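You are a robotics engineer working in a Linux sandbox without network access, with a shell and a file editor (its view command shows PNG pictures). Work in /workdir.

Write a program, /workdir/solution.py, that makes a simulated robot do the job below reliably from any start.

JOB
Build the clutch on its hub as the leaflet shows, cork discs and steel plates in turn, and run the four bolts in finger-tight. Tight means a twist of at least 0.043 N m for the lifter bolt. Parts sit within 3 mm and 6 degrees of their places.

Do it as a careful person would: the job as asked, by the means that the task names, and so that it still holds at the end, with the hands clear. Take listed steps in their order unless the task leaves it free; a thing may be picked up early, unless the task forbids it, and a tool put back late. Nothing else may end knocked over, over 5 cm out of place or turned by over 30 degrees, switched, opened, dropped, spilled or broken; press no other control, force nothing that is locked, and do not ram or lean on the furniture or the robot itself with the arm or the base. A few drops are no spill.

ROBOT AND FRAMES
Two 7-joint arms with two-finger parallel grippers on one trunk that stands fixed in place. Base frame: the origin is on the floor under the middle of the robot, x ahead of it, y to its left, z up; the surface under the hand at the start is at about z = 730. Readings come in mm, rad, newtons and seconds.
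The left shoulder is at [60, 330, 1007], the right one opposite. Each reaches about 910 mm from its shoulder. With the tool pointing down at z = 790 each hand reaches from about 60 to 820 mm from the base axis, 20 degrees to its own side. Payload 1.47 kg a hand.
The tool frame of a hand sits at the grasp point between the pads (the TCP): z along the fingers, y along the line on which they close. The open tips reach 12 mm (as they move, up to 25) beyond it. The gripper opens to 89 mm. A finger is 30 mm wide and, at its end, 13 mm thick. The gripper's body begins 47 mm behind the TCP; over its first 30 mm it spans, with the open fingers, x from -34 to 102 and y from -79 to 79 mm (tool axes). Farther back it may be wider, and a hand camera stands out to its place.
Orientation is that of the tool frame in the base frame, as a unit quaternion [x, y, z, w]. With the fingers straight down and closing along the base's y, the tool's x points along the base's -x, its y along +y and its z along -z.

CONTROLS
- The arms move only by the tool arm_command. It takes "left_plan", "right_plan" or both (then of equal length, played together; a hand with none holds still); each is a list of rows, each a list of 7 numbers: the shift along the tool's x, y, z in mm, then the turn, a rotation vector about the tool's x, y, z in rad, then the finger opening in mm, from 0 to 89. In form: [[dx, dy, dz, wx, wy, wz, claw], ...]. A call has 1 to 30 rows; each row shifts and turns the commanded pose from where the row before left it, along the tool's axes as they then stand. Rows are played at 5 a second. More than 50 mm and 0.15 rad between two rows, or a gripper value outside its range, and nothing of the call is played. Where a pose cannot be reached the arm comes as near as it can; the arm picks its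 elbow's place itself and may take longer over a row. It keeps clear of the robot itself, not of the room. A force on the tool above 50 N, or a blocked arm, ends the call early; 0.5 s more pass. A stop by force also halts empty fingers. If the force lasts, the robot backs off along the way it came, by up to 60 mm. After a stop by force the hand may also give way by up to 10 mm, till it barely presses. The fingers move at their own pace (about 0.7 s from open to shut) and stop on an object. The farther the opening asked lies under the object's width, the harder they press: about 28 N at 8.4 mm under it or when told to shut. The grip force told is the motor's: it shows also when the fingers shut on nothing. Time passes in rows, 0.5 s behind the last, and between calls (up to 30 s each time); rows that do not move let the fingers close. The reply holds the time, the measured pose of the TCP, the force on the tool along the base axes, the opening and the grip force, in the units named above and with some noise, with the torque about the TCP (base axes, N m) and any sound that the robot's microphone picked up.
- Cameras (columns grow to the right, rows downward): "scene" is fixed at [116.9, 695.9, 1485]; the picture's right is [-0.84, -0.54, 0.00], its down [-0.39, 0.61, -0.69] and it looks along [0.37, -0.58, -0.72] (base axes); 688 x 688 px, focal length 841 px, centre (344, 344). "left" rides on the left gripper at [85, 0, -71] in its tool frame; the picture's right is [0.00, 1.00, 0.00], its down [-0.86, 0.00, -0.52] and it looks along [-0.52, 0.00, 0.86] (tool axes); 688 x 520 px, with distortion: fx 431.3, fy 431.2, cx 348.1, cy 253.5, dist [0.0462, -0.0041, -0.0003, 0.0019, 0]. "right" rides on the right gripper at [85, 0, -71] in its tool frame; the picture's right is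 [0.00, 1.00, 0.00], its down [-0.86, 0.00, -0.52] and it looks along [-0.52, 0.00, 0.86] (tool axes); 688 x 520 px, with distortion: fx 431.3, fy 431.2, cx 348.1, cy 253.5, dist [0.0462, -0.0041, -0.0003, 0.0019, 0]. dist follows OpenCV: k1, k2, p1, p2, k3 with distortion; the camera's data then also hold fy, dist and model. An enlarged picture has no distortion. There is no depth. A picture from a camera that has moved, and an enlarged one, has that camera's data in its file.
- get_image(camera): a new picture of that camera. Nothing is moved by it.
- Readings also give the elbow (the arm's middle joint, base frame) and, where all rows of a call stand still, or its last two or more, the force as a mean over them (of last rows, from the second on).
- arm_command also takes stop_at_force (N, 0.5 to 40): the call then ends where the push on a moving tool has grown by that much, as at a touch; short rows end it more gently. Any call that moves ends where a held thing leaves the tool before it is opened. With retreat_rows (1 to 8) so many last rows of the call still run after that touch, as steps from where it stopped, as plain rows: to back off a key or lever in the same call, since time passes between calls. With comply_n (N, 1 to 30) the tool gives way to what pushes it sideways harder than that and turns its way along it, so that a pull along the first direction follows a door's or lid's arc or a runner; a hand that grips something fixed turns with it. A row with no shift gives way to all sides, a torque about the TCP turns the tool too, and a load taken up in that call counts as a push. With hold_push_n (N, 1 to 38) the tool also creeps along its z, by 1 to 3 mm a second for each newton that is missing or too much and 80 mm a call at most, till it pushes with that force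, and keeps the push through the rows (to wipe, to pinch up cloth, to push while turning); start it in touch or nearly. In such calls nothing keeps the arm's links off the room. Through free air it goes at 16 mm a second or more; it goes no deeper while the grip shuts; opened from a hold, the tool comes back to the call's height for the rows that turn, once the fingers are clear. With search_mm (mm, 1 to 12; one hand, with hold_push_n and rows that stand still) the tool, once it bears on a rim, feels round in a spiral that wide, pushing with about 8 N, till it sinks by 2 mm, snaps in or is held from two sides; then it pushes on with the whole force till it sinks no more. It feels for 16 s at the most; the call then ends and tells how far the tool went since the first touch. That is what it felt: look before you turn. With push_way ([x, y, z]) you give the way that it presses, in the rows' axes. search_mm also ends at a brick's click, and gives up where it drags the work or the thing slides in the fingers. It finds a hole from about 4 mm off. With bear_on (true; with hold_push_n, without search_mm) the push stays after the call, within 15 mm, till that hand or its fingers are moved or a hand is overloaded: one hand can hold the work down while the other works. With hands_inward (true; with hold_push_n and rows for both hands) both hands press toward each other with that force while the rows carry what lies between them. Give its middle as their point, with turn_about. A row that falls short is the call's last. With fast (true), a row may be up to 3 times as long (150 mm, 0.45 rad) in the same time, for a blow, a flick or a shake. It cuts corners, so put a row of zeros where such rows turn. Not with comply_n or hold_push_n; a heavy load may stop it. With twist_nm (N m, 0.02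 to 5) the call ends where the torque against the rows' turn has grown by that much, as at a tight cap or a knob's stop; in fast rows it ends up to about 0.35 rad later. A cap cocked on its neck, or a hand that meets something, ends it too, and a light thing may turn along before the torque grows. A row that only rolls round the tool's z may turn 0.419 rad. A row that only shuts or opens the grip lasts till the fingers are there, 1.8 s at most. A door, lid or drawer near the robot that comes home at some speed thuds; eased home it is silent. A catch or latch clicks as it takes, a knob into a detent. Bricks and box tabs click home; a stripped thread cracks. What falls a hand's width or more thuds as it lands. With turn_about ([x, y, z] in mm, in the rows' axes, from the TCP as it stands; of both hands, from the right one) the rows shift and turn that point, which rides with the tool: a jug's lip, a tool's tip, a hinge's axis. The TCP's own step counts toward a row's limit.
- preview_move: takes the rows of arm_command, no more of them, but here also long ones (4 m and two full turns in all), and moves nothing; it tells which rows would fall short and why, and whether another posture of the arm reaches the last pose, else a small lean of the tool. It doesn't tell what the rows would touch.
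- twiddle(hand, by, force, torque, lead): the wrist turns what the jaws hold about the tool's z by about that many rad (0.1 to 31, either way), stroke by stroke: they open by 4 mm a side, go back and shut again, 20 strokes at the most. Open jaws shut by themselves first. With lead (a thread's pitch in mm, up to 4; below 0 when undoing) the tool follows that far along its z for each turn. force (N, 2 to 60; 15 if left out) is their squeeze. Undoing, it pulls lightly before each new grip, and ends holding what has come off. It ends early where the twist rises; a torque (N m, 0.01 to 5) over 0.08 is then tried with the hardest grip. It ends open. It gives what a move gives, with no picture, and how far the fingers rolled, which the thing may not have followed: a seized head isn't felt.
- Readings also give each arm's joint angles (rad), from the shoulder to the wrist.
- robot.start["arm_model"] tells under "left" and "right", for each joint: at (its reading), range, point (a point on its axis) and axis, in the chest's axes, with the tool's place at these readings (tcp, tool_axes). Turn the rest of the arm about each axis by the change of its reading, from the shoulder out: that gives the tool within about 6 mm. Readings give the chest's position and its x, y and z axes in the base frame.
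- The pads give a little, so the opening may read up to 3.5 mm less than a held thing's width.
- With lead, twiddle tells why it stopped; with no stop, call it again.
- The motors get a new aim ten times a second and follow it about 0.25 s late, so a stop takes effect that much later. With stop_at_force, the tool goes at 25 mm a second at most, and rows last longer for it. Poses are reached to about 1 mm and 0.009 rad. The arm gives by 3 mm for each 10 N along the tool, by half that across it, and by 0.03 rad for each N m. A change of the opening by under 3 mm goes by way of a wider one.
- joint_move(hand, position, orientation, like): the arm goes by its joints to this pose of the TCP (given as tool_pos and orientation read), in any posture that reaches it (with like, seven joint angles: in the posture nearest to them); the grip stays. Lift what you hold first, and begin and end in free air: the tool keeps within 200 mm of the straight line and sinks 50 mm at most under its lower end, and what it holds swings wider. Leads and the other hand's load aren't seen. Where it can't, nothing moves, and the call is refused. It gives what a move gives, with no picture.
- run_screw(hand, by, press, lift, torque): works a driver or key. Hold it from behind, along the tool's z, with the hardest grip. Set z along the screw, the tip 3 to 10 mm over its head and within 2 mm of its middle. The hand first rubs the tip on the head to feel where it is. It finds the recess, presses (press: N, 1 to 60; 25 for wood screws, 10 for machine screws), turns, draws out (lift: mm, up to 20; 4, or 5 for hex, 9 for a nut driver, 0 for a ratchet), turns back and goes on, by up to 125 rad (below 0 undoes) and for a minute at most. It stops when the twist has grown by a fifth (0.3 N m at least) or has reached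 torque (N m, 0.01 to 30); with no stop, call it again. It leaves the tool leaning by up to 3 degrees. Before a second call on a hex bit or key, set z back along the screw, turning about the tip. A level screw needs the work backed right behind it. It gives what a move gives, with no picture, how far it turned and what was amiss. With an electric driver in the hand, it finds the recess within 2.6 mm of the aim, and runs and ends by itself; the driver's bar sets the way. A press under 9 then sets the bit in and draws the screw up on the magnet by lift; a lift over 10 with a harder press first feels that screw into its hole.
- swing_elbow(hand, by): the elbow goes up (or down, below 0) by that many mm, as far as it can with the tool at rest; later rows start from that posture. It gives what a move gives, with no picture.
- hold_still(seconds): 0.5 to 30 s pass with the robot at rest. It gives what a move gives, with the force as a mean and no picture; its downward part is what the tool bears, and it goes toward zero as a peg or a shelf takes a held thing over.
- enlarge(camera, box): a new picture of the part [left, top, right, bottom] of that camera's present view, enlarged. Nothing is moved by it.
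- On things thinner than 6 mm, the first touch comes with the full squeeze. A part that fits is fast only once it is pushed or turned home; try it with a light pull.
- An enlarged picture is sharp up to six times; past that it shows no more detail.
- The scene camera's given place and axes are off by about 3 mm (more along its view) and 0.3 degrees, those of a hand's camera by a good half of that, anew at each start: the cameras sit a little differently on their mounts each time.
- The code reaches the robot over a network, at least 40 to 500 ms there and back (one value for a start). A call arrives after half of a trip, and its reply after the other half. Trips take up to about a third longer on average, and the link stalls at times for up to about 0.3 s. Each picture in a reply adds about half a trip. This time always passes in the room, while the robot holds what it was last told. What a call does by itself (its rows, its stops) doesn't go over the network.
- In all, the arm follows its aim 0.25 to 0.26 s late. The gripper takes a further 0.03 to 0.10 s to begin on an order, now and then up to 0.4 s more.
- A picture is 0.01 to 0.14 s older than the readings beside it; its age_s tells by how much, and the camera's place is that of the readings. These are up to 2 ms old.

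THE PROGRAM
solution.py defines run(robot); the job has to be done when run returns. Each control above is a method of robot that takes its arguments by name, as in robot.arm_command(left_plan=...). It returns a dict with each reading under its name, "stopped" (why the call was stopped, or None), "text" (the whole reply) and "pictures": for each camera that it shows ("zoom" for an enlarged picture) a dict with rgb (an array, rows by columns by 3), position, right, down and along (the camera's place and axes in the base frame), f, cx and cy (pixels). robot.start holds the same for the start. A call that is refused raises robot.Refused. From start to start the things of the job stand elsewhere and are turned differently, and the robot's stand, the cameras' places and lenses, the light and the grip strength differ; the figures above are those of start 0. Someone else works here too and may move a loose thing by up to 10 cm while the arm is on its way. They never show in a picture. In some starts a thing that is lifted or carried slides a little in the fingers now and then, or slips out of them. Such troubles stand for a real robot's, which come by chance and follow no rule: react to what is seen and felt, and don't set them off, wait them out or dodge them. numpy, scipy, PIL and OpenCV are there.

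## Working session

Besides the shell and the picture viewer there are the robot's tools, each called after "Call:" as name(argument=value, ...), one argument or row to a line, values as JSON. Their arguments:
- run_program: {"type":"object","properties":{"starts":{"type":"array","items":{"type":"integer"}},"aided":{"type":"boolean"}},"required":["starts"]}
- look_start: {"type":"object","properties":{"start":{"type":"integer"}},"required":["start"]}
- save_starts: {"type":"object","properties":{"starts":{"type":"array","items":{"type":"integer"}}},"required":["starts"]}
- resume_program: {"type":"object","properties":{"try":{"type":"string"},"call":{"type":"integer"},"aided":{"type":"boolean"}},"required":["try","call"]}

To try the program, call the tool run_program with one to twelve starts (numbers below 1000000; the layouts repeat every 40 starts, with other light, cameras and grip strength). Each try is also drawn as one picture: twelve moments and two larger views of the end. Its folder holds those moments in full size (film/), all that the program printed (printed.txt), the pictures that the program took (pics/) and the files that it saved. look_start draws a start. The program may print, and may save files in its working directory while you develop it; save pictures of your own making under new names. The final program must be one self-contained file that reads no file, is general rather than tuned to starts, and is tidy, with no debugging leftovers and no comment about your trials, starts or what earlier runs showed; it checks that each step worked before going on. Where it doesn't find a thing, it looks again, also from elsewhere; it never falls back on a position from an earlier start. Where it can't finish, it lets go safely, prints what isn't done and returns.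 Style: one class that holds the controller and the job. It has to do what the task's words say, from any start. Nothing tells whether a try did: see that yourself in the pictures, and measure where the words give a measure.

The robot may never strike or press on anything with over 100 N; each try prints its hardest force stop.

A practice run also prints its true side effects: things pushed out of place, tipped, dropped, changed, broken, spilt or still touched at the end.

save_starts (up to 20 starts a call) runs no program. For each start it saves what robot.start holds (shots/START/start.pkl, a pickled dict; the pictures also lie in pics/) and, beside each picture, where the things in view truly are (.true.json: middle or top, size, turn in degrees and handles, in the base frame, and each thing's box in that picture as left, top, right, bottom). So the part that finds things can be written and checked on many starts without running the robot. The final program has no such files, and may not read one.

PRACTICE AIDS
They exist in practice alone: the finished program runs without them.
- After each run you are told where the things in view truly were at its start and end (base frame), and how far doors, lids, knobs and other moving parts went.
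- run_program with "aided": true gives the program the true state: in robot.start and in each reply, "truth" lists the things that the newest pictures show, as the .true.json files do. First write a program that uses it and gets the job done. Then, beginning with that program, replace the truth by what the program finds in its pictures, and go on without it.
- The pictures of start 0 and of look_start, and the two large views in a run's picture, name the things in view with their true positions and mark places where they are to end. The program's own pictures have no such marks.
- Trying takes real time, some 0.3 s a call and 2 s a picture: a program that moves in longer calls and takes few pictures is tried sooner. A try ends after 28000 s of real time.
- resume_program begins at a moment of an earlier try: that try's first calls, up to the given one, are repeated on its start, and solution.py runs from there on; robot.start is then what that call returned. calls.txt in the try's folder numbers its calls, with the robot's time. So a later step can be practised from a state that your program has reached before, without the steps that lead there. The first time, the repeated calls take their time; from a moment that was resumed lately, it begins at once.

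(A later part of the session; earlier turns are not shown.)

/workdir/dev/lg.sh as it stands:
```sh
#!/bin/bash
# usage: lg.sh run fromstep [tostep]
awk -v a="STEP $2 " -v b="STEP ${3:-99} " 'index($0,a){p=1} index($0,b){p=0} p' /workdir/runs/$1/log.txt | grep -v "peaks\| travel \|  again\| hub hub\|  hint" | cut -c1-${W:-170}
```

Call:
run_program(
  starts=[180,161,162,163,166,167,210,174,179,188,190,191],
)

```text
start 180: the program ran to its end; ended at 2254 s after 1186 calls; force stops 0; side effects: none; picture: runs/071_start180/film.png
truly, at the start (base frame, mm): cork clutch disc middle [269.0, 249.0, 741.0], turned 115.0 degrees; steel clutch plate middle [261.0, -503.0, 738.0], turned -147.0 degrees; cork clutch disc middle [308.0, 54.0, 744.0], turned 37.0 degrees; steel clutch plate middle [320.0, -395.0, 744.0], turned 147.0 degrees; cork clutch disc middle [448.0, 284.0, 741.0], turned -89.0 degrees; steel clutch plate middle [262.0, -449.0, 744.0], turned 16.0 degrees; cork clutch disc middle [509.0, 79.0, 744.0], turned 34.0 degrees; gold pressure plate middle [287.0, -466.0, 752.0], turned 145.0 degrees; blue coil spring middle [245.0, -228.0, 741.0], turned 178.0 degrees; blue coil spring middle [528.0, -63.0, 747.0], turned -140.0 degrees; blue coil spring middle [237.0, -90.0, 741.0], turned 127.0 degrees; blue coil spring middle [408.0, -96.0, 738.0], turned 89.0 degrees; star plate middle [433.0, -288.0, 747.0], turned 173.0 degrees; lifter bolt middle [367.0, -177.0, 749.0], turned 1.0 degrees; lifter bolt middle [576.0, -157.0, 741.0], turned 89.0 degrees; lifter bolt middle [408.0, -197.0, 736.0], turned 83.0 degrees
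truly, at the end (base frame, mm): cork clutch disc middle [330.0, -124.0, 766.0], turned 30.0 degrees; cork clutch disc middle [330.0, -125.0, 780.0], turned -180.0 degrees; cork clutch disc middle [330.0, -125.0, 771.0], turned 29.0 degrees; gold pressure plate middle [330.0, -125.0, 788.0], turned -90.0 degrees; blue coil spring middle [315.0, -141.0, 795.0], turned -175.0 degrees; blue coil spring middle [316.0, -110.0, 795.0], turned -160.0 degrees; blue coil spring middle [345.0, -110.0, 795.0], turned 141.0 degrees; blue coil spring middle [345.0, -140.0, 795.0], turned -16.0 degrees; star plate middle [331.0, -126.0, 810.0], turned -180.0 degrees; lifter bolt middle [315.0, -110.0, 809.0], turned 173.0 degrees; lifter bolt middle [345.0, -110.0, 810.0], turned 80.0 degrees; lifter bolt middle [345.0, -140.0, 809.0], turned -105.0 degrees; lifter bolt middle [315.0, -140.0, 809.0], turned -43.0 degrees
The clutch is built and its four bolts are finger-tight.

start 161: the program ran to its end; ended at 473 s after 393 calls; force stops 0; side effects: none; picture: runs/071_start161/film.png
truly, at the start (base frame, mm): cork clutch disc middle [495.0, 381.0, 741.0], turned 31.0 degrees; steel clutch plate middle [439.0, -312.0, 739.0], turned -18.0 degrees; cork clutch disc middle [684.0, 368.0, 742.0], turned -111.0 degrees; steel clutch plate middle [727.0, -372.0, 740.0], turned -78.0 degrees; cork clutch disc middle [584.0, 283.0, 743.0], turned -70.0 degrees; steel clutch plate middle [439.0, -233.0, 739.0], turned -51.0 degrees; cork clutch disc middle [706.0, 202.0, 741.0], turned 146.0 degrees; gold pressure plate middle [556.0, -282.0, 749.0], turned -129.0 degrees; blue coil spring middle [611.0, -79.0, 738.0], turned 89.0 degrees; blue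 coil spring middle [510.0, 15.0, 749.0], turned -20.0 degrees; blue coil spring middle [512.0, 72.0, 741.0], turned 9.0 degrees; blue coil spring middle [765.0, -208.0, 741.0], turned -126.0 degrees; star plate middle [454.0, 157.0, 747.0], turned -179.0 degrees; lifter bolt middle [418.0, -52.0, 741.0], turned 162.0 degrees; lifter bolt middle [555.0, 72.0, 741.0], turned 14.0 degrees; lifter bolt middle [428.0, -89.0, 741.0], turned 87.0 degrees
truly, at the end (base frame, mm): cork clutch disc middle [545.0, -25.0, 787.0], turned -59.0 degrees; steel clutch plate middle [530.0, -25.0, 769.0], turned 58.0 degrees; cork clutch disc middle [545.0, -26.0, 790.0], turned -177.0 degrees; steel clutch plate middle [727.0, -372.0, 740.0], turned -78.0 degrees; cork clutch disc middle [541.0, -25.0, 785.0], turned -151.0 degrees; steel clutch plate middle [439.0, -233.0, 739.0], turned -51.0 degrees; cork clutch disc middle [530.0, -24.0, 766.0], turned 88.0 degrees; gold pressure plate middle [556.0, -282.0, 749.0], turned -129.0 degrees; blue coil spring middle [611.0, -79.0, 738.0], turned 89.0 degrees; blue coil spring middle [510.0, 15.0, 749.0], turned -20.0 degrees; blue coil spring middle [512.0, 72.0, 741.0], turned 9.0 degrees; blue coil spring middle [765.0, -208.0, 741.0], turned -126.0 degrees; star plate middle [455.0, 157.0, 747.0], turned -179.0 degrees; lifter bolt middle [418.0, -52.0, 741.0], turned 162.0 degrees; lifter bolt middle [555.0, 72.0, 741.0], turned 14.0 degrees; lifter bolt middle [428.0, -89.0, 741.0], turned 87.0 degrees
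Not done: these parts are not fitted: cork disc, steel plate, cork disc, steel plate, cork disc, pressure plate, spring, spring, spring, spring, star plate, bolt, bolt, bolt, bolt.

start 162: the program ran to its end; ended at 1708 s after 874 calls; force stops 0; side effects: none; picture: runs/071_start162/film.png
truly, at the start (base frame, mm): cork clutch disc middle [577.0, 321.0, 744.0], turned -1.0 degrees; steel clutch plate middle [450.0, -231.0, 740.0], turned 147.0 degrees; cork clutch disc middle [598.0, 193.0, 744.0], turned -76.0 degrees; steel clutch plate middle [460.0, -377.0, 741.0], turned 15.0 degrees; cork clutch disc middle [775.0, 375.0, 739.0], turned 9.0 degrees; steel clutch plate middle [616.0, -164.0, 741.0], turned 92.0 degrees; cork clutch disc middle [700.0, 293.0, 744.0], turned 43.0 degrees; gold pressure plate middle [609.0, -308.0, 747.0], turned -87.0 degrees; blue coil spring middle [779.0, -188.0, 741.0], turned -140.0 degrees; blue coil spring middle [564.0, 80.0, 741.0], turned -49.0 degrees; blue coil spring middle [438.0, 82.0, 741.0], turned 180.0 degrees; blue coil spring middle [609.0, -33.0, 738.0], turned -91.0 degrees; star plate middle [495.0, -108.0, 739.0], turned 126.0 degrees; lifter bolt middle [707.0, -135.0, 736.0], turned 167.0 degrees; lifter bolt middle [799.0, -249.0, 741.0], turned -11.0 degrees; lifter bolt middle [788.0, -104.0, 741.0], turned 1.0 degrees
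truly, at the end (base frame, mm): cork clutch disc middle [530.0, -25.0, 766.0], turned -61.0 degrees; steel clutch plate middle [530.0, -25.0, 773.0], turned -151.0 degrees; cork clutch disc middle [530.0, -25.0, 780.0], turned -150.0 degrees; cork clutch disc middle [530.0, -24.0, 775.0], turned -30.0 degrees; steel clutch plate middle [530.0, -25.0, 769.0], turned 89.0 degrees; cork clutch disc middle [530.0, -25.0, 771.0], turned -31.0 degrees; gold pressure plate middle [530.0, -25.0, 788.0], turned -90.0 degrees; blue coil spring middle [516.0, -10.0, 795.0], turned -159.0 degrees; blue coil spring middle [544.0, -10.0, 795.0], turned -51.0 degrees; blue coil spring middle [515.0, -40.0, 795.0], turned -166.0 degrees; blue coil spring middle [545.0, -40.0, 795.0], turned -21.0 degrees; star plate middle [530.0, -24.0, 810.0], turned -180.0 degrees; lifter bolt middle [545.0, -40.0, 809.0], turned -168.0 degrees; lifter bolt middle [515.0, -10.0, 810.0], turned -34.0 degrees; lifter bolt middle [515.0, -40.0, 810.0], turned -33.0 degrees; lifter bolt middle [545.0, -10.0, 810.0], turned -33.0 degrees
The clutch is built and its four bolts are finger-tight.

start 163: the program ran to its end; ended at 1808 s after 865 calls; force stops 0; side effects: none; picture: runs/071_start163/film.png
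truly, at the start (base frame, mm): cork clutch disc middle [406.0, 357.0, 738.0], turned -126.0 degrees; steel clutch plate middle [344.0, 0.0, 737.0], turned 56.0 degrees; cork clutch disc middle [316.0, 153.0, 741.0], turned -10.0 degrees; steel clutch plate middle [555.0, -438.0, 741.0], turned 13.0 degrees; cork clutch disc middle [309.0, -21.0, 739.0], turned 81.0 degrees; steel clutch plate middle [376.0, -467.0, 740.0], turned -121.0 degrees; cork clutch disc middle [512.0, 123.0, 744.0], turned -49.0 degrees; gold pressure plate middle [384.0, -310.0, 749.0], turned -24.0 degrees; blue coil spring middle [468.0, -137.0, 741.0], turned 44.0 degrees; blue coil spring middle [626.0, -205.0, 741.0], turned 70.0 degrees; blue coil spring middle [619.0, 93.0, 741.0], turned -12.0 degrees; blue coil spring middle [539.0, -35.0, 747.0], turned -131.0 degrees; star plate middle [539.0, -254.0, 746.0], turned -4.0 degrees; lifter bolt middle [633.0, 200.0, 741.0], turned 17.0 degrees; lifter bolt middle [478.0, -48.0, 741.0], turned -142.0 degrees; lifter bolt middle [342.0, -176.0, 740.0], turned -57.0 degrees
truly, at the end (base frame, mm): cork clutch disc middle [380.0, -74.0, 780.0], turned 150.0 degrees; steel clutch plate middle [380.0, -76.0, 769.0], turned 29.0 degrees; cork clutch disc middle [380.0, -75.0, 771.0], turned -60.0 degrees; steel clutch plate middle [380.0, -75.0, 773.0], turned 30.0 degrees; cork clutch disc middle [380.0, -75.0, 766.0], turned 90.0 degrees; steel clutch plate middle [380.0, -75.0, 778.0], turned -29.0 degrees; cork clutch disc middle [381.0, -75.0, 775.0], turned -32.0 degrees; gold pressure plate middle [380.0, -74.0, 788.0], turned 0.0 degrees; blue coil spring middle [396.0, -60.0, 795.0], turned 44.0 degrees; blue coil spring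 middle [366.0, -60.0, 795.0], turned 54.0 degrees; blue coil spring middle [395.0, -91.0, 795.0], turned 4.0 degrees; blue coil spring middle [366.0, -90.0, 795.0], turned -133.0 degrees; star plate middle [381.0, -75.0, 810.0], turned 0.0 degrees; lifter bolt middle [365.0, -60.0, 809.0], turned -67.0 degrees; lifter bolt middle [365.0, -90.0, 809.0], turned 90.0 degrees; lifter bolt middle [395.0, -60.0, 809.0], turned -121.0 degrees
The clutch is built and its four bolts are finger-tight.

start 166: the program ran to its end; ended at 1677 s after 966 calls; force stops 0; side effects: none; picture: runs/071_start166/film.png
truly, at the start (base frame, mm): cork clutch disc middle [554.0, 251.0, 744.0], turned -32.0 degrees; steel clutch plate middle [602.0, -233.0, 744.0], turned -151.0 degrees; cork clutch disc middle [448.0, 148.0, 740.0], turned 36.0 degrees; steel clutch plate middle [679.0, -242.0, 745.0], turned 14.0 degrees; cork clutch disc middle [643.0, 384.0, 739.0], turned 126.0 degrees; steel clutch plate middle [735.0, -219.0, 742.0], turned 9.0 degrees; cork clutch disc middle [638.0, 129.0, 743.0], turned -134.0 degrees; gold pressure plate middle [724.0, -445.0, 745.0], turned 52.0 degrees; blue coil spring middle [602.0, -89.0, 741.0], turned -5.0 degrees; blue coil spring middle [522.0, 64.0, 738.0], turned -180.0 degrees; blue coil spring middle [766.0, -54.0, 747.0], turned -44.0 degrees; star plate middle [569.0, -276.0, 748.0], turned 64.0 degrees; lifter bolt middle [751.0, 63.0, 746.0], turned -104.0 degrees; lifter bolt middle [506.0, -85.0, 749.0], turned -131.0 degrees; lifter bolt middle [460.0, -117.0, 741.0], turned 76.0 degrees; ribbed drain board middle [590.0, 243.0, 736.0], turned -90.0 degrees
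truly, at the end (base frame, mm): cork clutch disc middle [530.0, -25.0, 775.0], turned -30.0 degrees; steel clutch plate middle [530.0, -25.0, 778.0], turned -151.0 degrees; cork clutch disc middle [530.0, -26.0, 771.0], turned 91.0 degrees; steel clutch plate middle [531.0, -25.0, 773.0], turned 1.0 degrees; cork clutch disc middle [530.0, -25.0, 780.0], turned 60.0 degrees; steel clutch plate middle [530.0, -24.0, 769.0], turned 91.0 degrees; cork clutch disc middle [530.0, -24.0, 766.0], turned -149.0 degrees; gold pressure plate middle [530.0, -25.0, 788.0], turned 90.0 degrees; blue coil spring middle [514.0, -39.0, 795.0], turned -114.0 degrees; blue coil spring middle [545.0, -40.0, 795.0], turned 158.0 degrees; blue coil spring middle [516.0, -10.0, 795.0], turned 164.0 degrees; blue coil spring middle [545.0, -10.0, 795.0], turned -59.0 degrees; star plate middle [531.0, -25.0, 810.0], turned 90.0 degrees; lifter bolt middle [515.0, -40.0, 809.0], turned -28.0 degrees; lifter bolt middle [515.0, -10.0, 809.0], turned 43.0 degrees; lifter bolt middle [545.0, -10.0, 809.0], turned 74.0 degrees
The clutch is built and its four bolts are finger-tight.

start 167: the program ran to its end; ended at 1548 s after 897 calls; force stops 0; side effects: none; picture: runs/071_start167/film.png
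truly, at the start (base frame, mm): cork clutch disc middle [451.0, 362.0, 739.0], turned 120.0 degrees; steel clutch plate middle [404.0, -199.0, 738.0], turned 45.0 degrees; cork clutch disc middle [494.0, -188.0, 742.0], turned -138.0 degrees; steel clutch plate middle [508.0, -165.0, 744.0], turned -14.0 degrees; cork clutch disc middle [548.0, 189.0, 743.0], turned -120.0 degrees; steel clutch plate middle [628.0, -375.0, 743.0], turned -5.0 degrees; cork clutch disc middle [411.0, -9.0, 737.0], turned -93.0 degrees; gold pressure plate middle [408.0, -326.0, 747.0], turned 75.0 degrees; blue coil spring middle [738.0, 205.0, 741.0], turned -123.0 degrees; blue coil spring middle [500.0, -28.0, 749.0], turned 31.0 degrees; blue coil spring middle [501.0, 41.0, 741.0], turned 148.0 degrees; blue coil spring middle [558.0, 4.0, 741.0], turned 93.0 degrees; star plate middle [575.0, -470.0, 742.0], turned -169.0 degrees; lifter bolt middle [544.0, 45.0, 741.0], turned 150.0 degrees; lifter bolt middle [753.0, -166.0, 741.0], turned 125.0 degrees; lifter bolt middle [707.0, 120.0, 741.0], turned 148.0 degrees
truly, at the end (base frame, mm): cork clutch disc middle [480.0, -75.0, 775.0], turned 29.0 degrees; steel clutch plate middle [480.0, -75.0, 773.0], turned 89.0 degrees; cork clutch disc middle [480.0, -75.0, 771.0], turned -151.0 degrees; steel clutch plate middle [480.0, -75.0, 769.0], turned 29.0 degrees; cork clutch disc middle [480.0, -75.0, 766.0], turned -121.0 degrees; steel clutch plate middle [480.0, -75.0, 778.0], turned -3.0 degrees; cork clutch disc middle [479.0, -75.0, 780.0], turned -59.0 degrees; gold pressure plate middle [480.0, -75.0, 788.0], turned 91.0 degrees; blue coil spring middle [496.0, -89.0, 795.0], turned 179.0 degrees; blue coil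 spring middle [466.0, -60.0, 795.0], turned 62.0 degrees; blue coil spring middle [466.0, -90.0, 795.0], turned 148.0 degrees; blue coil spring middle [494.0, -60.0, 795.0], turned 96.0 degrees; star plate middle [481.0, -75.0, 810.0], turned -90.0 degrees; lifter bolt middle [495.0, -60.0, 810.0], turned 58.0 degrees; lifter bolt middle [465.0, -90.0, 809.0], turned -78.0 degrees; lifter bolt middle [465.0, -60.0, 809.0], turned -138.0 degrees
The clutch is built and its four bolts are finger-tight.

start 210: the program ran to its end; ended at 2104 s after 814 calls; force stops 0; side effects: none; picture: runs/071_start210/film.png
truly, at the start (base frame, mm): cork clutch disc middle [412.0, 331.0, 739.0], turned 160.0 degrees; steel clutch plate middle [303.0, -203.0, 743.0], turned 164.0 degrees; cork clutch disc middle [328.0, 69.0, 741.0], turned -18.0 degrees; steel clutch plate middle [343.0, -241.0, 740.0], turned 128.0 degrees; cork clutch disc middle [531.0, 346.0, 735.0], turned 150.0 degrees; steel clutch plate middle [331.0, -184.0, 742.0], turned -137.0 degrees; cork clutch disc middle [485.0, 187.0, 744.0], turned 1.0 degrees; gold pressure plate middle [409.0, -450.0, 749.0], turned 99.0 degrees; blue coil spring middle [635.0, 141.0, 741.0], turned 162.0 degrees; blue coil spring middle [335.0, -86.0, 749.0], turned -85.0 degrees; blue coil spring middle [393.0, -37.0, 749.0], turned -19.0 degrees; blue coil spring middle [654.0, -438.0, 741.0], turned -73.0 degrees; star plate middle [284.0, -270.0, 741.0], turned 75.0 degrees; lifter bolt middle [566.0, -100.0, 746.0], turned 79.0 degrees; lifter bolt middle [451.0, -171.0, 741.0], turned 76.0 degrees; lifter bolt middle [477.0, 13.0, 741.0], turned -144.0 degrees
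truly, at the end (base frame, mm): cork clutch disc middle [379.0, -75.0, 775.0], turned 60.0 degrees; steel clutch plate middle [380.0, -75.0, 769.0], turned 150.0 degrees; cork clutch disc middle [380.0, -74.0, 766.0], turned 29.0 degrees; steel clutch plate middle [380.0, -75.0, 778.0], turned 150.0 degrees; cork clutch disc middle [380.0, -75.0, 780.0], turned 60.0 degrees; steel clutch plate middle [380.0, -75.0, 773.0], turned -121.0 degrees; cork clutch disc middle [380.0, -75.0, 771.0], turned 0.0 degrees; gold pressure plate middle [380.0, -75.0, 788.0], turned -180.0 degrees; blue coil spring middle [396.0, -60.0, 795.0], turned 135.0 degrees; blue coil spring middle [364.0, -60.0, 795.0], turned -68.0 degrees; blue coil spring middle [396.0, -90.0, 795.0], turned 97.0 degrees; blue coil spring middle [366.0, -90.0, 795.0], turned -8.0 degrees; star plate middle [380.0, -76.0, 810.0], turned 90.0 degrees; lifter bolt middle [395.0, -90.0, 809.0], turned -149.0 degrees; lifter bolt middle [365.0, -90.0, 809.0], turned -141.0 degrees; lifter bolt middle [365.0, -60.0, 809.0], turned -7.0 degrees
The clutch is built and its four bolts are finger-tight.

start 174: the program ran to its end; ended at 1578 s after 997 calls; force stops 0; side effects: none; picture: runs/071_start174/film.png
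truly, at the start (base frame, mm): cork clutch disc middle [457.0, 270.0, 744.0], turned 68.0 degrees; steel clutch plate middle [373.0, -418.0, 741.0], turned 43.0 degrees; cork clutch disc middle [502.0, 127.0, 744.0], turned 136.0 degrees; steel clutch plate middle [352.0, -327.0, 741.0], turned 12.0 degrees; cork clutch disc middle [624.0, 275.0, 742.0], turned 66.0 degrees; steel clutch plate middle [429.0, -241.0, 741.0], turned 137.0 degrees; cork clutch disc middle [624.0, 45.0, 740.0], turned 83.0 degrees; gold pressure plate middle [530.0, -389.0, 749.0], turned -41.0 degrees; blue coil spring middle [327.0, -64.0, 741.0], turned -120.0 degrees; blue coil spring middle [673.0, -320.0, 741.0], turned 27.0 degrees; blue coil spring middle [518.0, -125.0, 738.0], turned -90.0 degrees; blue coil spring middle [387.0, -84.0, 749.0], turned 82.0 degrees; star plate middle [481.0, -146.0, 742.0], turned 6.0 degrees; lifter bolt middle [654.0, -190.0, 746.0], turned 9.0 degrees; lifter bolt middle [583.0, -206.0, 746.0], turned -133.0 degrees; lifter bolt middle [442.0, -44.0, 741.0], turned -55.0 degrees
truly, at the end (base frame, mm): cork clutch disc middle [429.0, -126.0, 775.0], turned 60.0 degrees; steel clutch plate middle [430.0, -125.0, 769.0], turned 120.0 degrees; cork clutch disc middle [430.0, -125.0, 771.0], turned 150.0 degrees; steel clutch plate middle [429.0, -125.0, 778.0], turned 0.0 degrees; cork clutch disc middle [429.0, -125.0, 780.0], turned 0.0 degrees; steel clutch plate middle [430.0, -125.0, 773.0], turned 150.0 degrees; cork clutch disc middle [429.0, -125.0, 766.0], turned 60.0 degrees; gold pressure plate middle [430.0, -125.0, 788.0], turned 0.0 degrees; blue coil spring middle [444.0, -109.0, 795.0], turned -120.0 degrees; blue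 coil spring middle [415.0, -140.0, 795.0], turned 57.0 degrees; blue coil spring middle [445.0, -140.0, 795.0], turned 91.0 degrees; blue coil spring middle [416.0, -109.0, 795.0], turned 79.0 degrees; star plate middle [430.0, -126.0, 807.0], turned 0.0 degrees; lifter bolt middle [445.0, -140.0, 810.0], turned 30.0 degrees; lifter bolt middle [415.0, -110.0, 810.0], turned -90.0 degrees; lifter bolt middle [445.0, -110.0, 810.0], turned -75.0 degrees
The clutch is built and its four bolts are finger-tight.

start 179: the program ran to its end; ended at 1699 s after 936 calls; force stops 0; side effects: none; picture: runs/071_start179/film.png
truly, at the start (base frame, mm): cork clutch disc middle [517.0, 338.0, 738.0], turned 92.0 degrees; steel clutch plate middle [435.0, 13.0, 742.0], turned -35.0 degrees; cork clutch disc middle [414.0, 78.0, 739.0], turned 101.0 degrees; steel clutch plate middle [412.0, -437.0, 741.0], turned 6.0 degrees; cork clutch disc middle [652.0, 298.0, 741.0], turned 48.0 degrees; steel clutch plate middle [669.0, -238.0, 738.0], turned -91.0 degrees; cork clutch disc middle [613.0, 140.0, 744.0], turned -12.0 degrees; gold pressure plate middle [661.0, -385.0, 749.0], turned 135.0 degrees; blue coil spring middle [627.0, -132.0, 747.0], turned 28.0 degrees; blue coil spring middle [690.0, -17.0, 747.0], turned -116.0 degrees; blue coil spring middle [563.0, -132.0, 738.0], turned -92.0 degrees; star plate middle [434.0, -301.0, 747.0], turned -120.0 degrees; lifter bolt middle [740.0, 134.0, 741.0], turned 33.0 degrees; lifter bolt middle [712.0, -158.0, 746.0], turned 126.0 degrees; lifter bolt middle [560.0, -71.0, 741.0], turned 5.0 degrees; lifter bolt middle [721.0, -57.0, 741.0], turned -172.0 degrees
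truly, at the end (base frame, mm): cork clutch disc middle [481.0, -75.0, 780.0], turned -1.0 degrees; steel clutch plate middle [480.0, -75.0, 769.0], turned -31.0 degrees; cork clutch disc middle [481.0, -75.0, 771.0], turned 150.0 degrees; cork clutch disc middle [479.0, -75.0, 775.0], turned 1.0 degrees; steel clutch plate middle [479.0, -75.0, 773.0], turned -60.0 degrees; cork clutch disc middle [480.0, -75.0, 766.0], turned -30.0 degrees; gold pressure plate middle [481.0, -75.0, 788.0], turned 180.0 degrees; blue coil spring middle [496.0, -60.0, 795.0], turned 29.0 degrees; blue coil spring middle [466.0, -61.0, 795.0], turned -46.0 degrees; blue coil spring middle [466.0, -90.0, 795.0], turned -96.0 degrees; blue coil spring middle [495.0, -90.0, 795.0], turned -36.0 degrees; star plate middle [480.0, -75.0, 810.0], turned -88.0 degrees; lifter bolt middle [495.0, -90.0, 809.0], turned 138.0 degrees; lifter bolt middle [465.0, -60.0, 809.0], turned -127.0 degrees; lifter bolt middle [495.0, -60.0, 810.0], turned 179.0 degrees; lifter bolt middle [465.0, -90.0, 809.0], turned 110.0 degrees
The clutch is built and its four bolts are finger-tight.

start 188: the program ran to its end; ended at 1574 s after 981 calls; force stops 0; side effects: none; picture: runs/071_start188/film.png
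truly, at the start (base frame, mm): cork clutch disc middle [548.0, 321.0, 744.0], turned 38.0 degrees; steel clutch plate middle [705.0, -227.0, 744.0], turned -10.0 degrees; cork clutch disc middle [504.0, 164.0, 744.0], turned -11.0 degrees; steel clutch plate middle [528.0, -309.0, 744.0], turned 27.0 degrees; cork clutch disc middle [664.0, 374.0, 740.0], turned -47.0 degrees; steel clutch plate middle [731.0, 47.0, 744.0], turned -93.0 degrees; cork clutch disc middle [668.0, 115.0, 742.0], turned 18.0 degrees; gold pressure plate middle [746.0, -408.0, 747.0], turned 64.0 degrees; blue coil spring middle [427.0, 64.0, 741.0], turned 88.0 degrees; blue coil spring middle [482.0, 61.0, 741.0], turned -45.0 degrees; blue coil spring middle [615.0, -44.0, 738.0], turned -91.0 degrees; blue coil spring middle [434.0, -139.0, 741.0], turned -39.0 degrees; star plate middle [579.0, -328.0, 748.0], turned 130.0 degrees; lifter bolt middle [781.0, 141.0, 741.0], turned 128.0 degrees; lifter bolt middle [487.0, -23.0, 749.0], turned 55.0 degrees; lifter bolt middle [743.0, -89.0, 746.0], turned -63.0 degrees
truly, at the end (base frame, mm): cork clutch disc middle [529.0, -25.0, 780.0], turned 30.0 degrees; steel clutch plate middle [530.0, -24.0, 773.0], turned 1.0 degrees; cork clutch disc middle [529.0, -24.0, 766.0], turned 0.0 degrees; steel clutch plate middle [530.0, -25.0, 778.0], turned 30.0 degrees; cork clutch disc middle [530.0, -25.0, 775.0], turned -120.0 degrees; steel clutch plate middle [530.0, -25.0, 769.0], turned -90.0 degrees; cork clutch disc middle [531.0, -25.0, 771.0], turned 0.0 degrees; gold pressure plate middle [529.0, -25.0, 788.0], turned 90.0 degrees; blue coil spring middle [515.0, -40.0, 795.0], turned 98.0 degrees; blue coil spring middle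 [545.0, -10.0, 795.0], turned -33.0 degrees; blue coil spring middle [544.0, -40.0, 795.0], turned 99.0 degrees; blue coil spring middle [516.0, -11.0, 795.0], turned -6.0 degrees; star plate middle [530.0, -25.0, 810.0], turned 91.0 degrees; lifter bolt middle [515.0, -10.0, 809.0], turned -62.0 degrees; lifter bolt middle [545.0, -40.0, 810.0], turned 133.0 degrees; lifter bolt middle [515.0, -40.0, 809.0], turned 135.0 degrees
The clutch is built and its four bolts are finger-tight.

start 190: the program ran to its end; ended at 1465 s after 778 calls; force stops 0; side effects: none; picture: runs/071_start190/film.png
truly, at the start (base frame, mm): cork clutch disc middle [402.0, 310.0, 744.0], turned -36.0 degrees; steel clutch plate middle [301.0, -53.0, 739.0], turned 174.0 degrees; cork clutch disc middle [368.0, 171.0, 744.0], turned -76.0 degrees; steel clutch plate middle [359.0, -325.0, 743.0], turned -144.0 degrees; cork clutch disc middle [506.0, 237.0, 744.0], turned -4.0 degrees; steel clutch plate middle [502.0, -305.0, 741.0], turned 98.0 degrees; cork clutch disc middle [515.0, 113.0, 745.0], turned 124.0 degrees; gold pressure plate middle [324.0, -126.0, 748.0], turned 25.0 degrees; blue coil spring middle [649.0, 322.0, 741.0], turned 107.0 degrees; blue coil spring middle [642.0, 95.0, 741.0], turned -16.0 degrees; blue coil spring middle [628.0, 32.0, 741.0], turned -9.0 degrees; blue coil spring middle [681.0, -312.0, 741.0], turned 63.0 degrees; star plate middle [358.0, -397.0, 748.0], turned 37.0 degrees; lifter bolt middle [287.0, 71.0, 741.0], turned 156.0 degrees; lifter bolt middle [459.0, -82.0, 741.0], turned 11.0 degrees; lifter bolt middle [472.0, -115.0, 741.0], turned 50.0 degrees
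truly, at the end (base frame, mm): cork clutch disc middle [380.0, -25.0, 775.0], turned -121.0 degrees; steel clutch plate middle [380.0, -25.0, 773.0], turned 119.0 degrees; cork clutch disc middle [380.0, -25.0, 780.0], turned -60.0 degrees; steel clutch plate middle [379.0, -25.0, 778.0], turned -149.0 degrees; cork clutch disc middle [379.0, -25.0, 771.0], turned 0.0 degrees; steel clutch plate middle [381.0, -25.0, 769.0], turned -180.0 degrees; cork clutch disc middle [381.0, -25.0, 766.0], turned 60.0 degrees; gold pressure plate middle [380.0, -25.0, 788.0], turned 90.0 degrees; blue coil spring middle [395.0, -40.0, 795.0], turned 64.0 degrees; blue coil spring middle [365.0, -41.0, 795.0], turned -55.0 degrees; blue coil spring middle [395.0, -9.0, 795.0], turned -26.0 degrees; blue coil spring middle [364.0, -10.0, 795.0], turned 108.0 degrees; star plate middle [380.0, -25.0, 810.0], turned 91.0 degrees; lifter bolt middle [365.0, -10.0, 809.0], turned -101.0 degrees; lifter bolt middle [395.0, -10.0, 809.0], turned -166.0 degrees; lifter bolt middle [365.0, -40.0, 809.0], turned 177.0 degrees
The clutch is built and its four bolts are finger-tight.

start 191: the program ran to its end; ended at 2145 s after 1253 calls; force stops 1, the hardest at 50 N; side effects: none; picture: runs/071_start191/film.png
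truly, at the start (base frame, mm): cork clutch disc middle [392.0, 260.0, 742.0], turned -46.0 degrees; steel clutch plate middle [621.0, -358.0, 738.0], turned -8.0 degrees; cork clutch disc middle [376.0, 100.0, 741.0], turned -110.0 degrees; steel clutch plate middle [535.0, -501.0, 744.0], turned -47.0 degrees; cork clutch disc middle [609.0, 291.0, 739.0], turned 93.0 degrees; steel clutch plate middle [623.0, -467.0, 740.0], turned 153.0 degrees; cork clutch disc middle [622.0, 79.0, 742.0], turned 176.0 degrees; gold pressure plate middle [445.0, -297.0, 749.0], turned -43.0 degrees; blue coil spring middle [393.0, -192.0, 749.0], turned 148.0 degrees; blue coil spring middle [471.0, -93.0, 749.0], turned 69.0 degrees; blue coil spring middle [503.0, -34.0, 741.0], turned -167.0 degrees; blue coil spring middle [399.0, -98.0, 749.0], turned -82.0 degrees; star plate middle [378.0, -431.0, 746.0], turned -97.0 degrees; lifter bolt middle [510.0, -188.0, 741.0], turned -113.0 degrees; lifter bolt middle [681.0, -165.0, 741.0], turned -99.0 degrees; lifter bolt middle [542.0, -30.0, 746.0], turned -65.0 degrees
truly, at the end (base frame, mm): cork clutch disc middle [430.0, -125.0, 771.0], turned -28.0 degrees; steel clutch plate middle [430.0, -124.0, 773.0], turned 1.0 degrees; cork clutch disc middle [430.0, -124.0, 766.0], turned -88.0 degrees; cork clutch disc middle [430.0, -124.0, 775.0], turned 1.0 degrees; cork clutch disc middle [431.0, -124.0, 780.0], turned 149.0 degrees; gold pressure plate middle [430.0, -125.0, 788.0], turned 0.0 degrees; blue coil spring middle [416.0, -140.0, 795.0], turned 156.0 degrees; blue coil spring middle [446.0, -140.0, 795.0], turned 73.0 degrees; blue coil spring middle [446.0, -111.0, 795.0], turned -153.0 degrees;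 blue coil spring middle [415.0, -111.0, 795.0], turned -169.0 degrees; star plate middle [430.0, -124.0, 810.0], turned 180.0 degrees; lifter bolt middle [445.0, -110.0, 809.0], turned 32.0 degrees; lifter bolt middle [415.0, -110.0, 813.0], turned -115.0 degrees; lifter bolt middle [415.0, -140.0, 809.0], turned 73.0 degrees; lifter bolt middle [390.0, 134.0, 745.0], turned 120.0 degrees
Not done: these parts are not fitted: bolt, bolt.
```

```bash
cd /workdir; W=170 dev/lg.sh 071_start161 2 | cut -c1-190 | head -120
```

```text
[174/117] STEP 2 cork 238.3 cpu 100 wall 505 {'joint_move': 33.4, 'arm_command': 28.8, 'enlarge': 161.4, 'hold_still': 9.1}
[176/117] inspect left [584.38 282.65 743.42] 250.0 (90, 75, 62)
[180/121] grip left cork cost 3.0 room 18.6 final at [592.76 330.2  749.51] tilt 7 below 6.5 width 16.9 clash -3.4 z [ 0.7  -0.04 -0.71]
[186/123]   close in [ 1.29 -0.05 -0.16] depth 6.7 of 6.5 aside 0.2 push 0.2
[187/123]   shut 16.5 20.7 [-0.4, 0.8, 0.6]
[189/123] WEIGHT cork [-0.03, 0.02, -0.25]
[190/124]   load sc 0.81 slid [ 0.21  0.02  0.43  0.46  0.02 -0.2 ] opening 16.5 20.1
[190/124] turns [(27.2, 57.3), (27.9, 57.3), (28.2, 57.3)]
[196/125]   load sc 0.78 slid [-0.03 -0.1   0.19  0.35  0.06  0.24] opening 16.5 19.7
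[196/125]   miss [ 0.23 -0.33  0.   -0.02 -0.33  0.32] hub [0.04 0.09 0.47] sc 0.72 F [0.4, 0.3, 0.3]
[201/126] RESULT cork [530.09 -25.   777.36] tilt 8.7 yaw -92.3 sc 0.32 [ 0.08 -0.86 38.63] for [ 0.    0.   30.24] hub 0.65
[203/127] RESULT cork [530.14 -25.   777.45] tilt 8.8 yaw -92.3 sc 0.31 [ 0.13 -0.86 38.67] for [ 0.    0.   30.24] hub 0.64
[205/127] inspect right [529.82 -24.95 730.  ] 330 (90, 75, 62)
[215/135] inspect left [494.4  381.17 741.12] 250.0 (90, 75, 62)
[218/138] grip left cork cost 3.2 room 31.3 final at [495.19 335.71 750.49] tilt 10 below 3.2 width 19.7 clash -0.2 z [-0.01 -0.18 -0.98]
[223/140]   close in [1.88 0.46 0.23] depth 2.9 of 3.2 aside 0.4 push 3.8
[224/140]   shut 19.5 28.3 [-0.4, 0.3, 0.0]
[226/140] WEIGHT cork [0.01, 0.09, -0.18]
[227/141]   load sc 0.78 slid [ 1.37 -0.65 -1.28  0.87  0.07  0.85] opening 19.5 28.0
[227/141] turns [(23.6, 55.3), (23.7, 55.3), (24.9, 55.3), (25.2, 55.3)]
[227/141] carry left [482.5  -25.95 830.77]
[229/141] arm_command STOP stopped in row 5 (left hand): touch
[230/142]   load sc 0.74 slid [-0.1  -0.13  0.18 -0.02 -0.17  0.09] opening 19.5 28.4
[230/142]   miss [-0.1  -0.03  3.13  0.25 -0.15  0.23] hub [ 1.79  0.39 -0.06] sc 0.63 F [0.7, -0.3, 1.3]
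[235/143] RESULT cork [531.23 -26.49 788.95] tilt 4.1 yaw -90.9 sc 0.33 [ 1.05 -1.9  49.14] for [ 0.    0.   30.24] hub 0.63
[237/144] RESULT cork [530.7  -26.42 789.92] tilt 5.6 yaw -91.3 sc 0.34 [ 0.52 -1.81 50.13] for [ 0.    0.   30.24] hub 0.61
[239/144] inspect right [531.23 -24.34 730.  ] 330 (90, 75, 62)
[249/152] inspect left [684.29 368.52 741.01] 250.0 (90, 75, 62)
[251/154] grip left cork cost 3.0 room 26.8 final at [728.87 352.04 743.66] tilt 11 below 6.5 width 16.9 clash -1.3 z [ 0.16  0.3  -0.94]
[257/156]   close in [-0.89  0.55  0.01] depth 6.4 of 6.5 aside 1.0 push -0.8
[258/156]   shut 17.3 21.5 [0.0, 0.9, 0.7]
[260/156] WEIGHT cork [0.06, 0.02, -0.28]
[261/157]   load sc 0.77 slid [-0.4  -0.9  -0.14  0.21  0.48 -0.16] opening 17.3 21.1
[261/157] turns [(26.1, 57.3), (27.3, 57.3), (28.1, 57.3)]
[261/157] carry left [527.63 -73.1  834.58]
[264/158]   load sc 0.79 slid [-0.64 -0.01 -0.22  0.41 -2.69 -0.62] opening 17.3 21.8
[264/158]   miss [ 0.21  0.55  3.31 -0.16  2.62  0.91] hub [-0.75 -0.8   0.98] sc 0.71 F [-0.4, 1.0, 4.4]
[266/159]   load sc 0.79 slid [-1.05 -0.09 -0.15  0.46 -3.76 -0.59] opening 17.3 20.6
[266/159]   miss [-0.02  0.43  2.54 -0.08  3.71  1.03] hub [-1.    0.06  0.72] sc 0.73 F [1.0, 0.6, 2.5]
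[268/160]   load sc 0.79 slid [-0.75 -0.05 -0.37  0.74 -3.16 -0.36] opening 17.3 21.0
[268/160]   miss [-1.03 -0.15  2.36  0.18  2.89  0.89] hub [ 0.22 -0.73  0.6 ] sc 0.71 F [1.0, -0.9, 3.1]
[270/161]   load sc 0.69 slid [-1.35 -0.   -0.49  0.22 -4.61 -0.7 ] opening 16.7 20.4
[270/161]   miss [-1.37 -0.07  1.04  0.04  4.63  0.74] hub [-0.4   0.29 -0.17] sc 0.73 F [1.0, -0.6, 2.6]
[272/162]   load sc 0.52 slid [-1.72  0.22 -0.82 -0.12 -3.   -0.84] opening 16.7 20.4
[272/162]   miss [-2.9  -0.39  0.72 -0.62  2.84  0.4 ] hub [ 0.37 -0.56 -0.17] sc 0.78 F [0.5, -1.1, 2.7]
[274/163]   load sc 0.51 slid [-0.92 -0.17 -0.63  0.28 -2.96 -0.43] opening 16.7 19.9
[274/163]   miss [-2.27  0.04  0.62  0.04  3.07  0.4 ] hub [ 0.54 -0.48  0.15] sc 0.78 F [-0.3, -1.0, 2.2]
[277/164]   load sc 0.55 slid [-0.83  0.08 -0.29 -0.12 -2.19 -1.38] opening 16.7 19.8
[277/164]   miss [-0.85 -0.11  0.13 -0.87  2.25  0.63] hub [ 0.97 -0.39  0.3 ] sc 0.80 F [0.7, 0.1, 1.8]
[279/165]   load sc 0.56 slid [-0.29 -0.52 -0.09  0.37 -3.45  0.11] opening 16.7 20.2
[279/165]   miss [-0.81  0.94  0.09  0.53  3.34  0.47] hub [ 0.2  -0.02 -0.02] sc 0.74 F [0.8, 0.0, 3.1]
[281/166]   load sc 0.57 slid [-0.13  0.31 -0.41  0.21 -2.79  0.12] opening 16.7 20.0
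[281/166]   miss [-0.94 -0.41  0.47  0.65  2.65 -0.09] hub [0.19 0.46 0.54] sc 0.79 F [1.2, -0.7, 1.2]
[283/167]   load sc 0.71 slid [ 0.28 -0.33  0.11 -0.14 -1.89 -0.79] opening 16.7 19.5
[283/167]   miss [-0.13 -0.31  0.4  -0.59  1.84  0.2 ] hub [0.8 0.3 0.5] sc 0.77 F [-0.8, -0.5, 1.5]
[288/168] RESULT cork [528.97 -25.45 768.24] tilt 1.0 yaw -62.2 sc 0.00 [-0.25 -0.59 28.88] for [ 0.    0.   30.24] hub 0.62
[290/169] RESULT cork [528.96 -25.5  768.31] tilt 1.0 yaw -62.2 sc 0.00 [-0.27 -0.63 28.96] for [ 0.    0.   30.24] hub 0.62
[292/169] inspect right [530.22 -24.7  730.  ] 330 (90, 75, 62)
[301/177] inspect right [529.55 -24.7  738.  ] 300 (90, 75, 62)
[309/184] inspect right [ 509.55 -134.7   730.  ] 390.0 (90, 75)
[317/191] inspect right [ 734.55 -134.7   730.  ] 390.0 (90, 75)
[322/195] inspect right [ 734.55 -369.7   730.  ] 390.0 (90, 75)
[327/199] inspect right [ 509.55 -369.7   730.  ] 390.0 (90, 75)
[333/203] inspect left [509.55 100.3  730.  ] 390.0 (90, 75)
[341/210] inspect left [734.55 100.3  730.  ] 390.0 (90, 75)
[349/217] inspect left [734.55 335.3  730.  ] 390.0 (90, 75)
[351/218] inspect left [509.55 335.3  730.  ] 390.0 (90, 75)
[355/220] inspect right [ 509.55 -134.7   730.  ] 320 (58, 70)
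[364/228] inspect right [ 734.55 -134.7   730.  ] 320 (58, 70)
[369/232] inspect right [ 734.55 -369.7   730.  ] 320 (58, 70)
[372/234] inspect right [ 509.55 -369.7   730.  ] 320 (58, 70)
[377/237] inspect left [509.55 100.3  730.  ] 320 (58, 70)
[384/243] inspect left [734.55 100.3  730.  ] 320 (58, 70)
[388/246] inspect left [734.55 335.3  730.  ] 320 (58, 70)
[390/247] inspect left [509.55 335.3  730.  ] 320 (58, 70)
```

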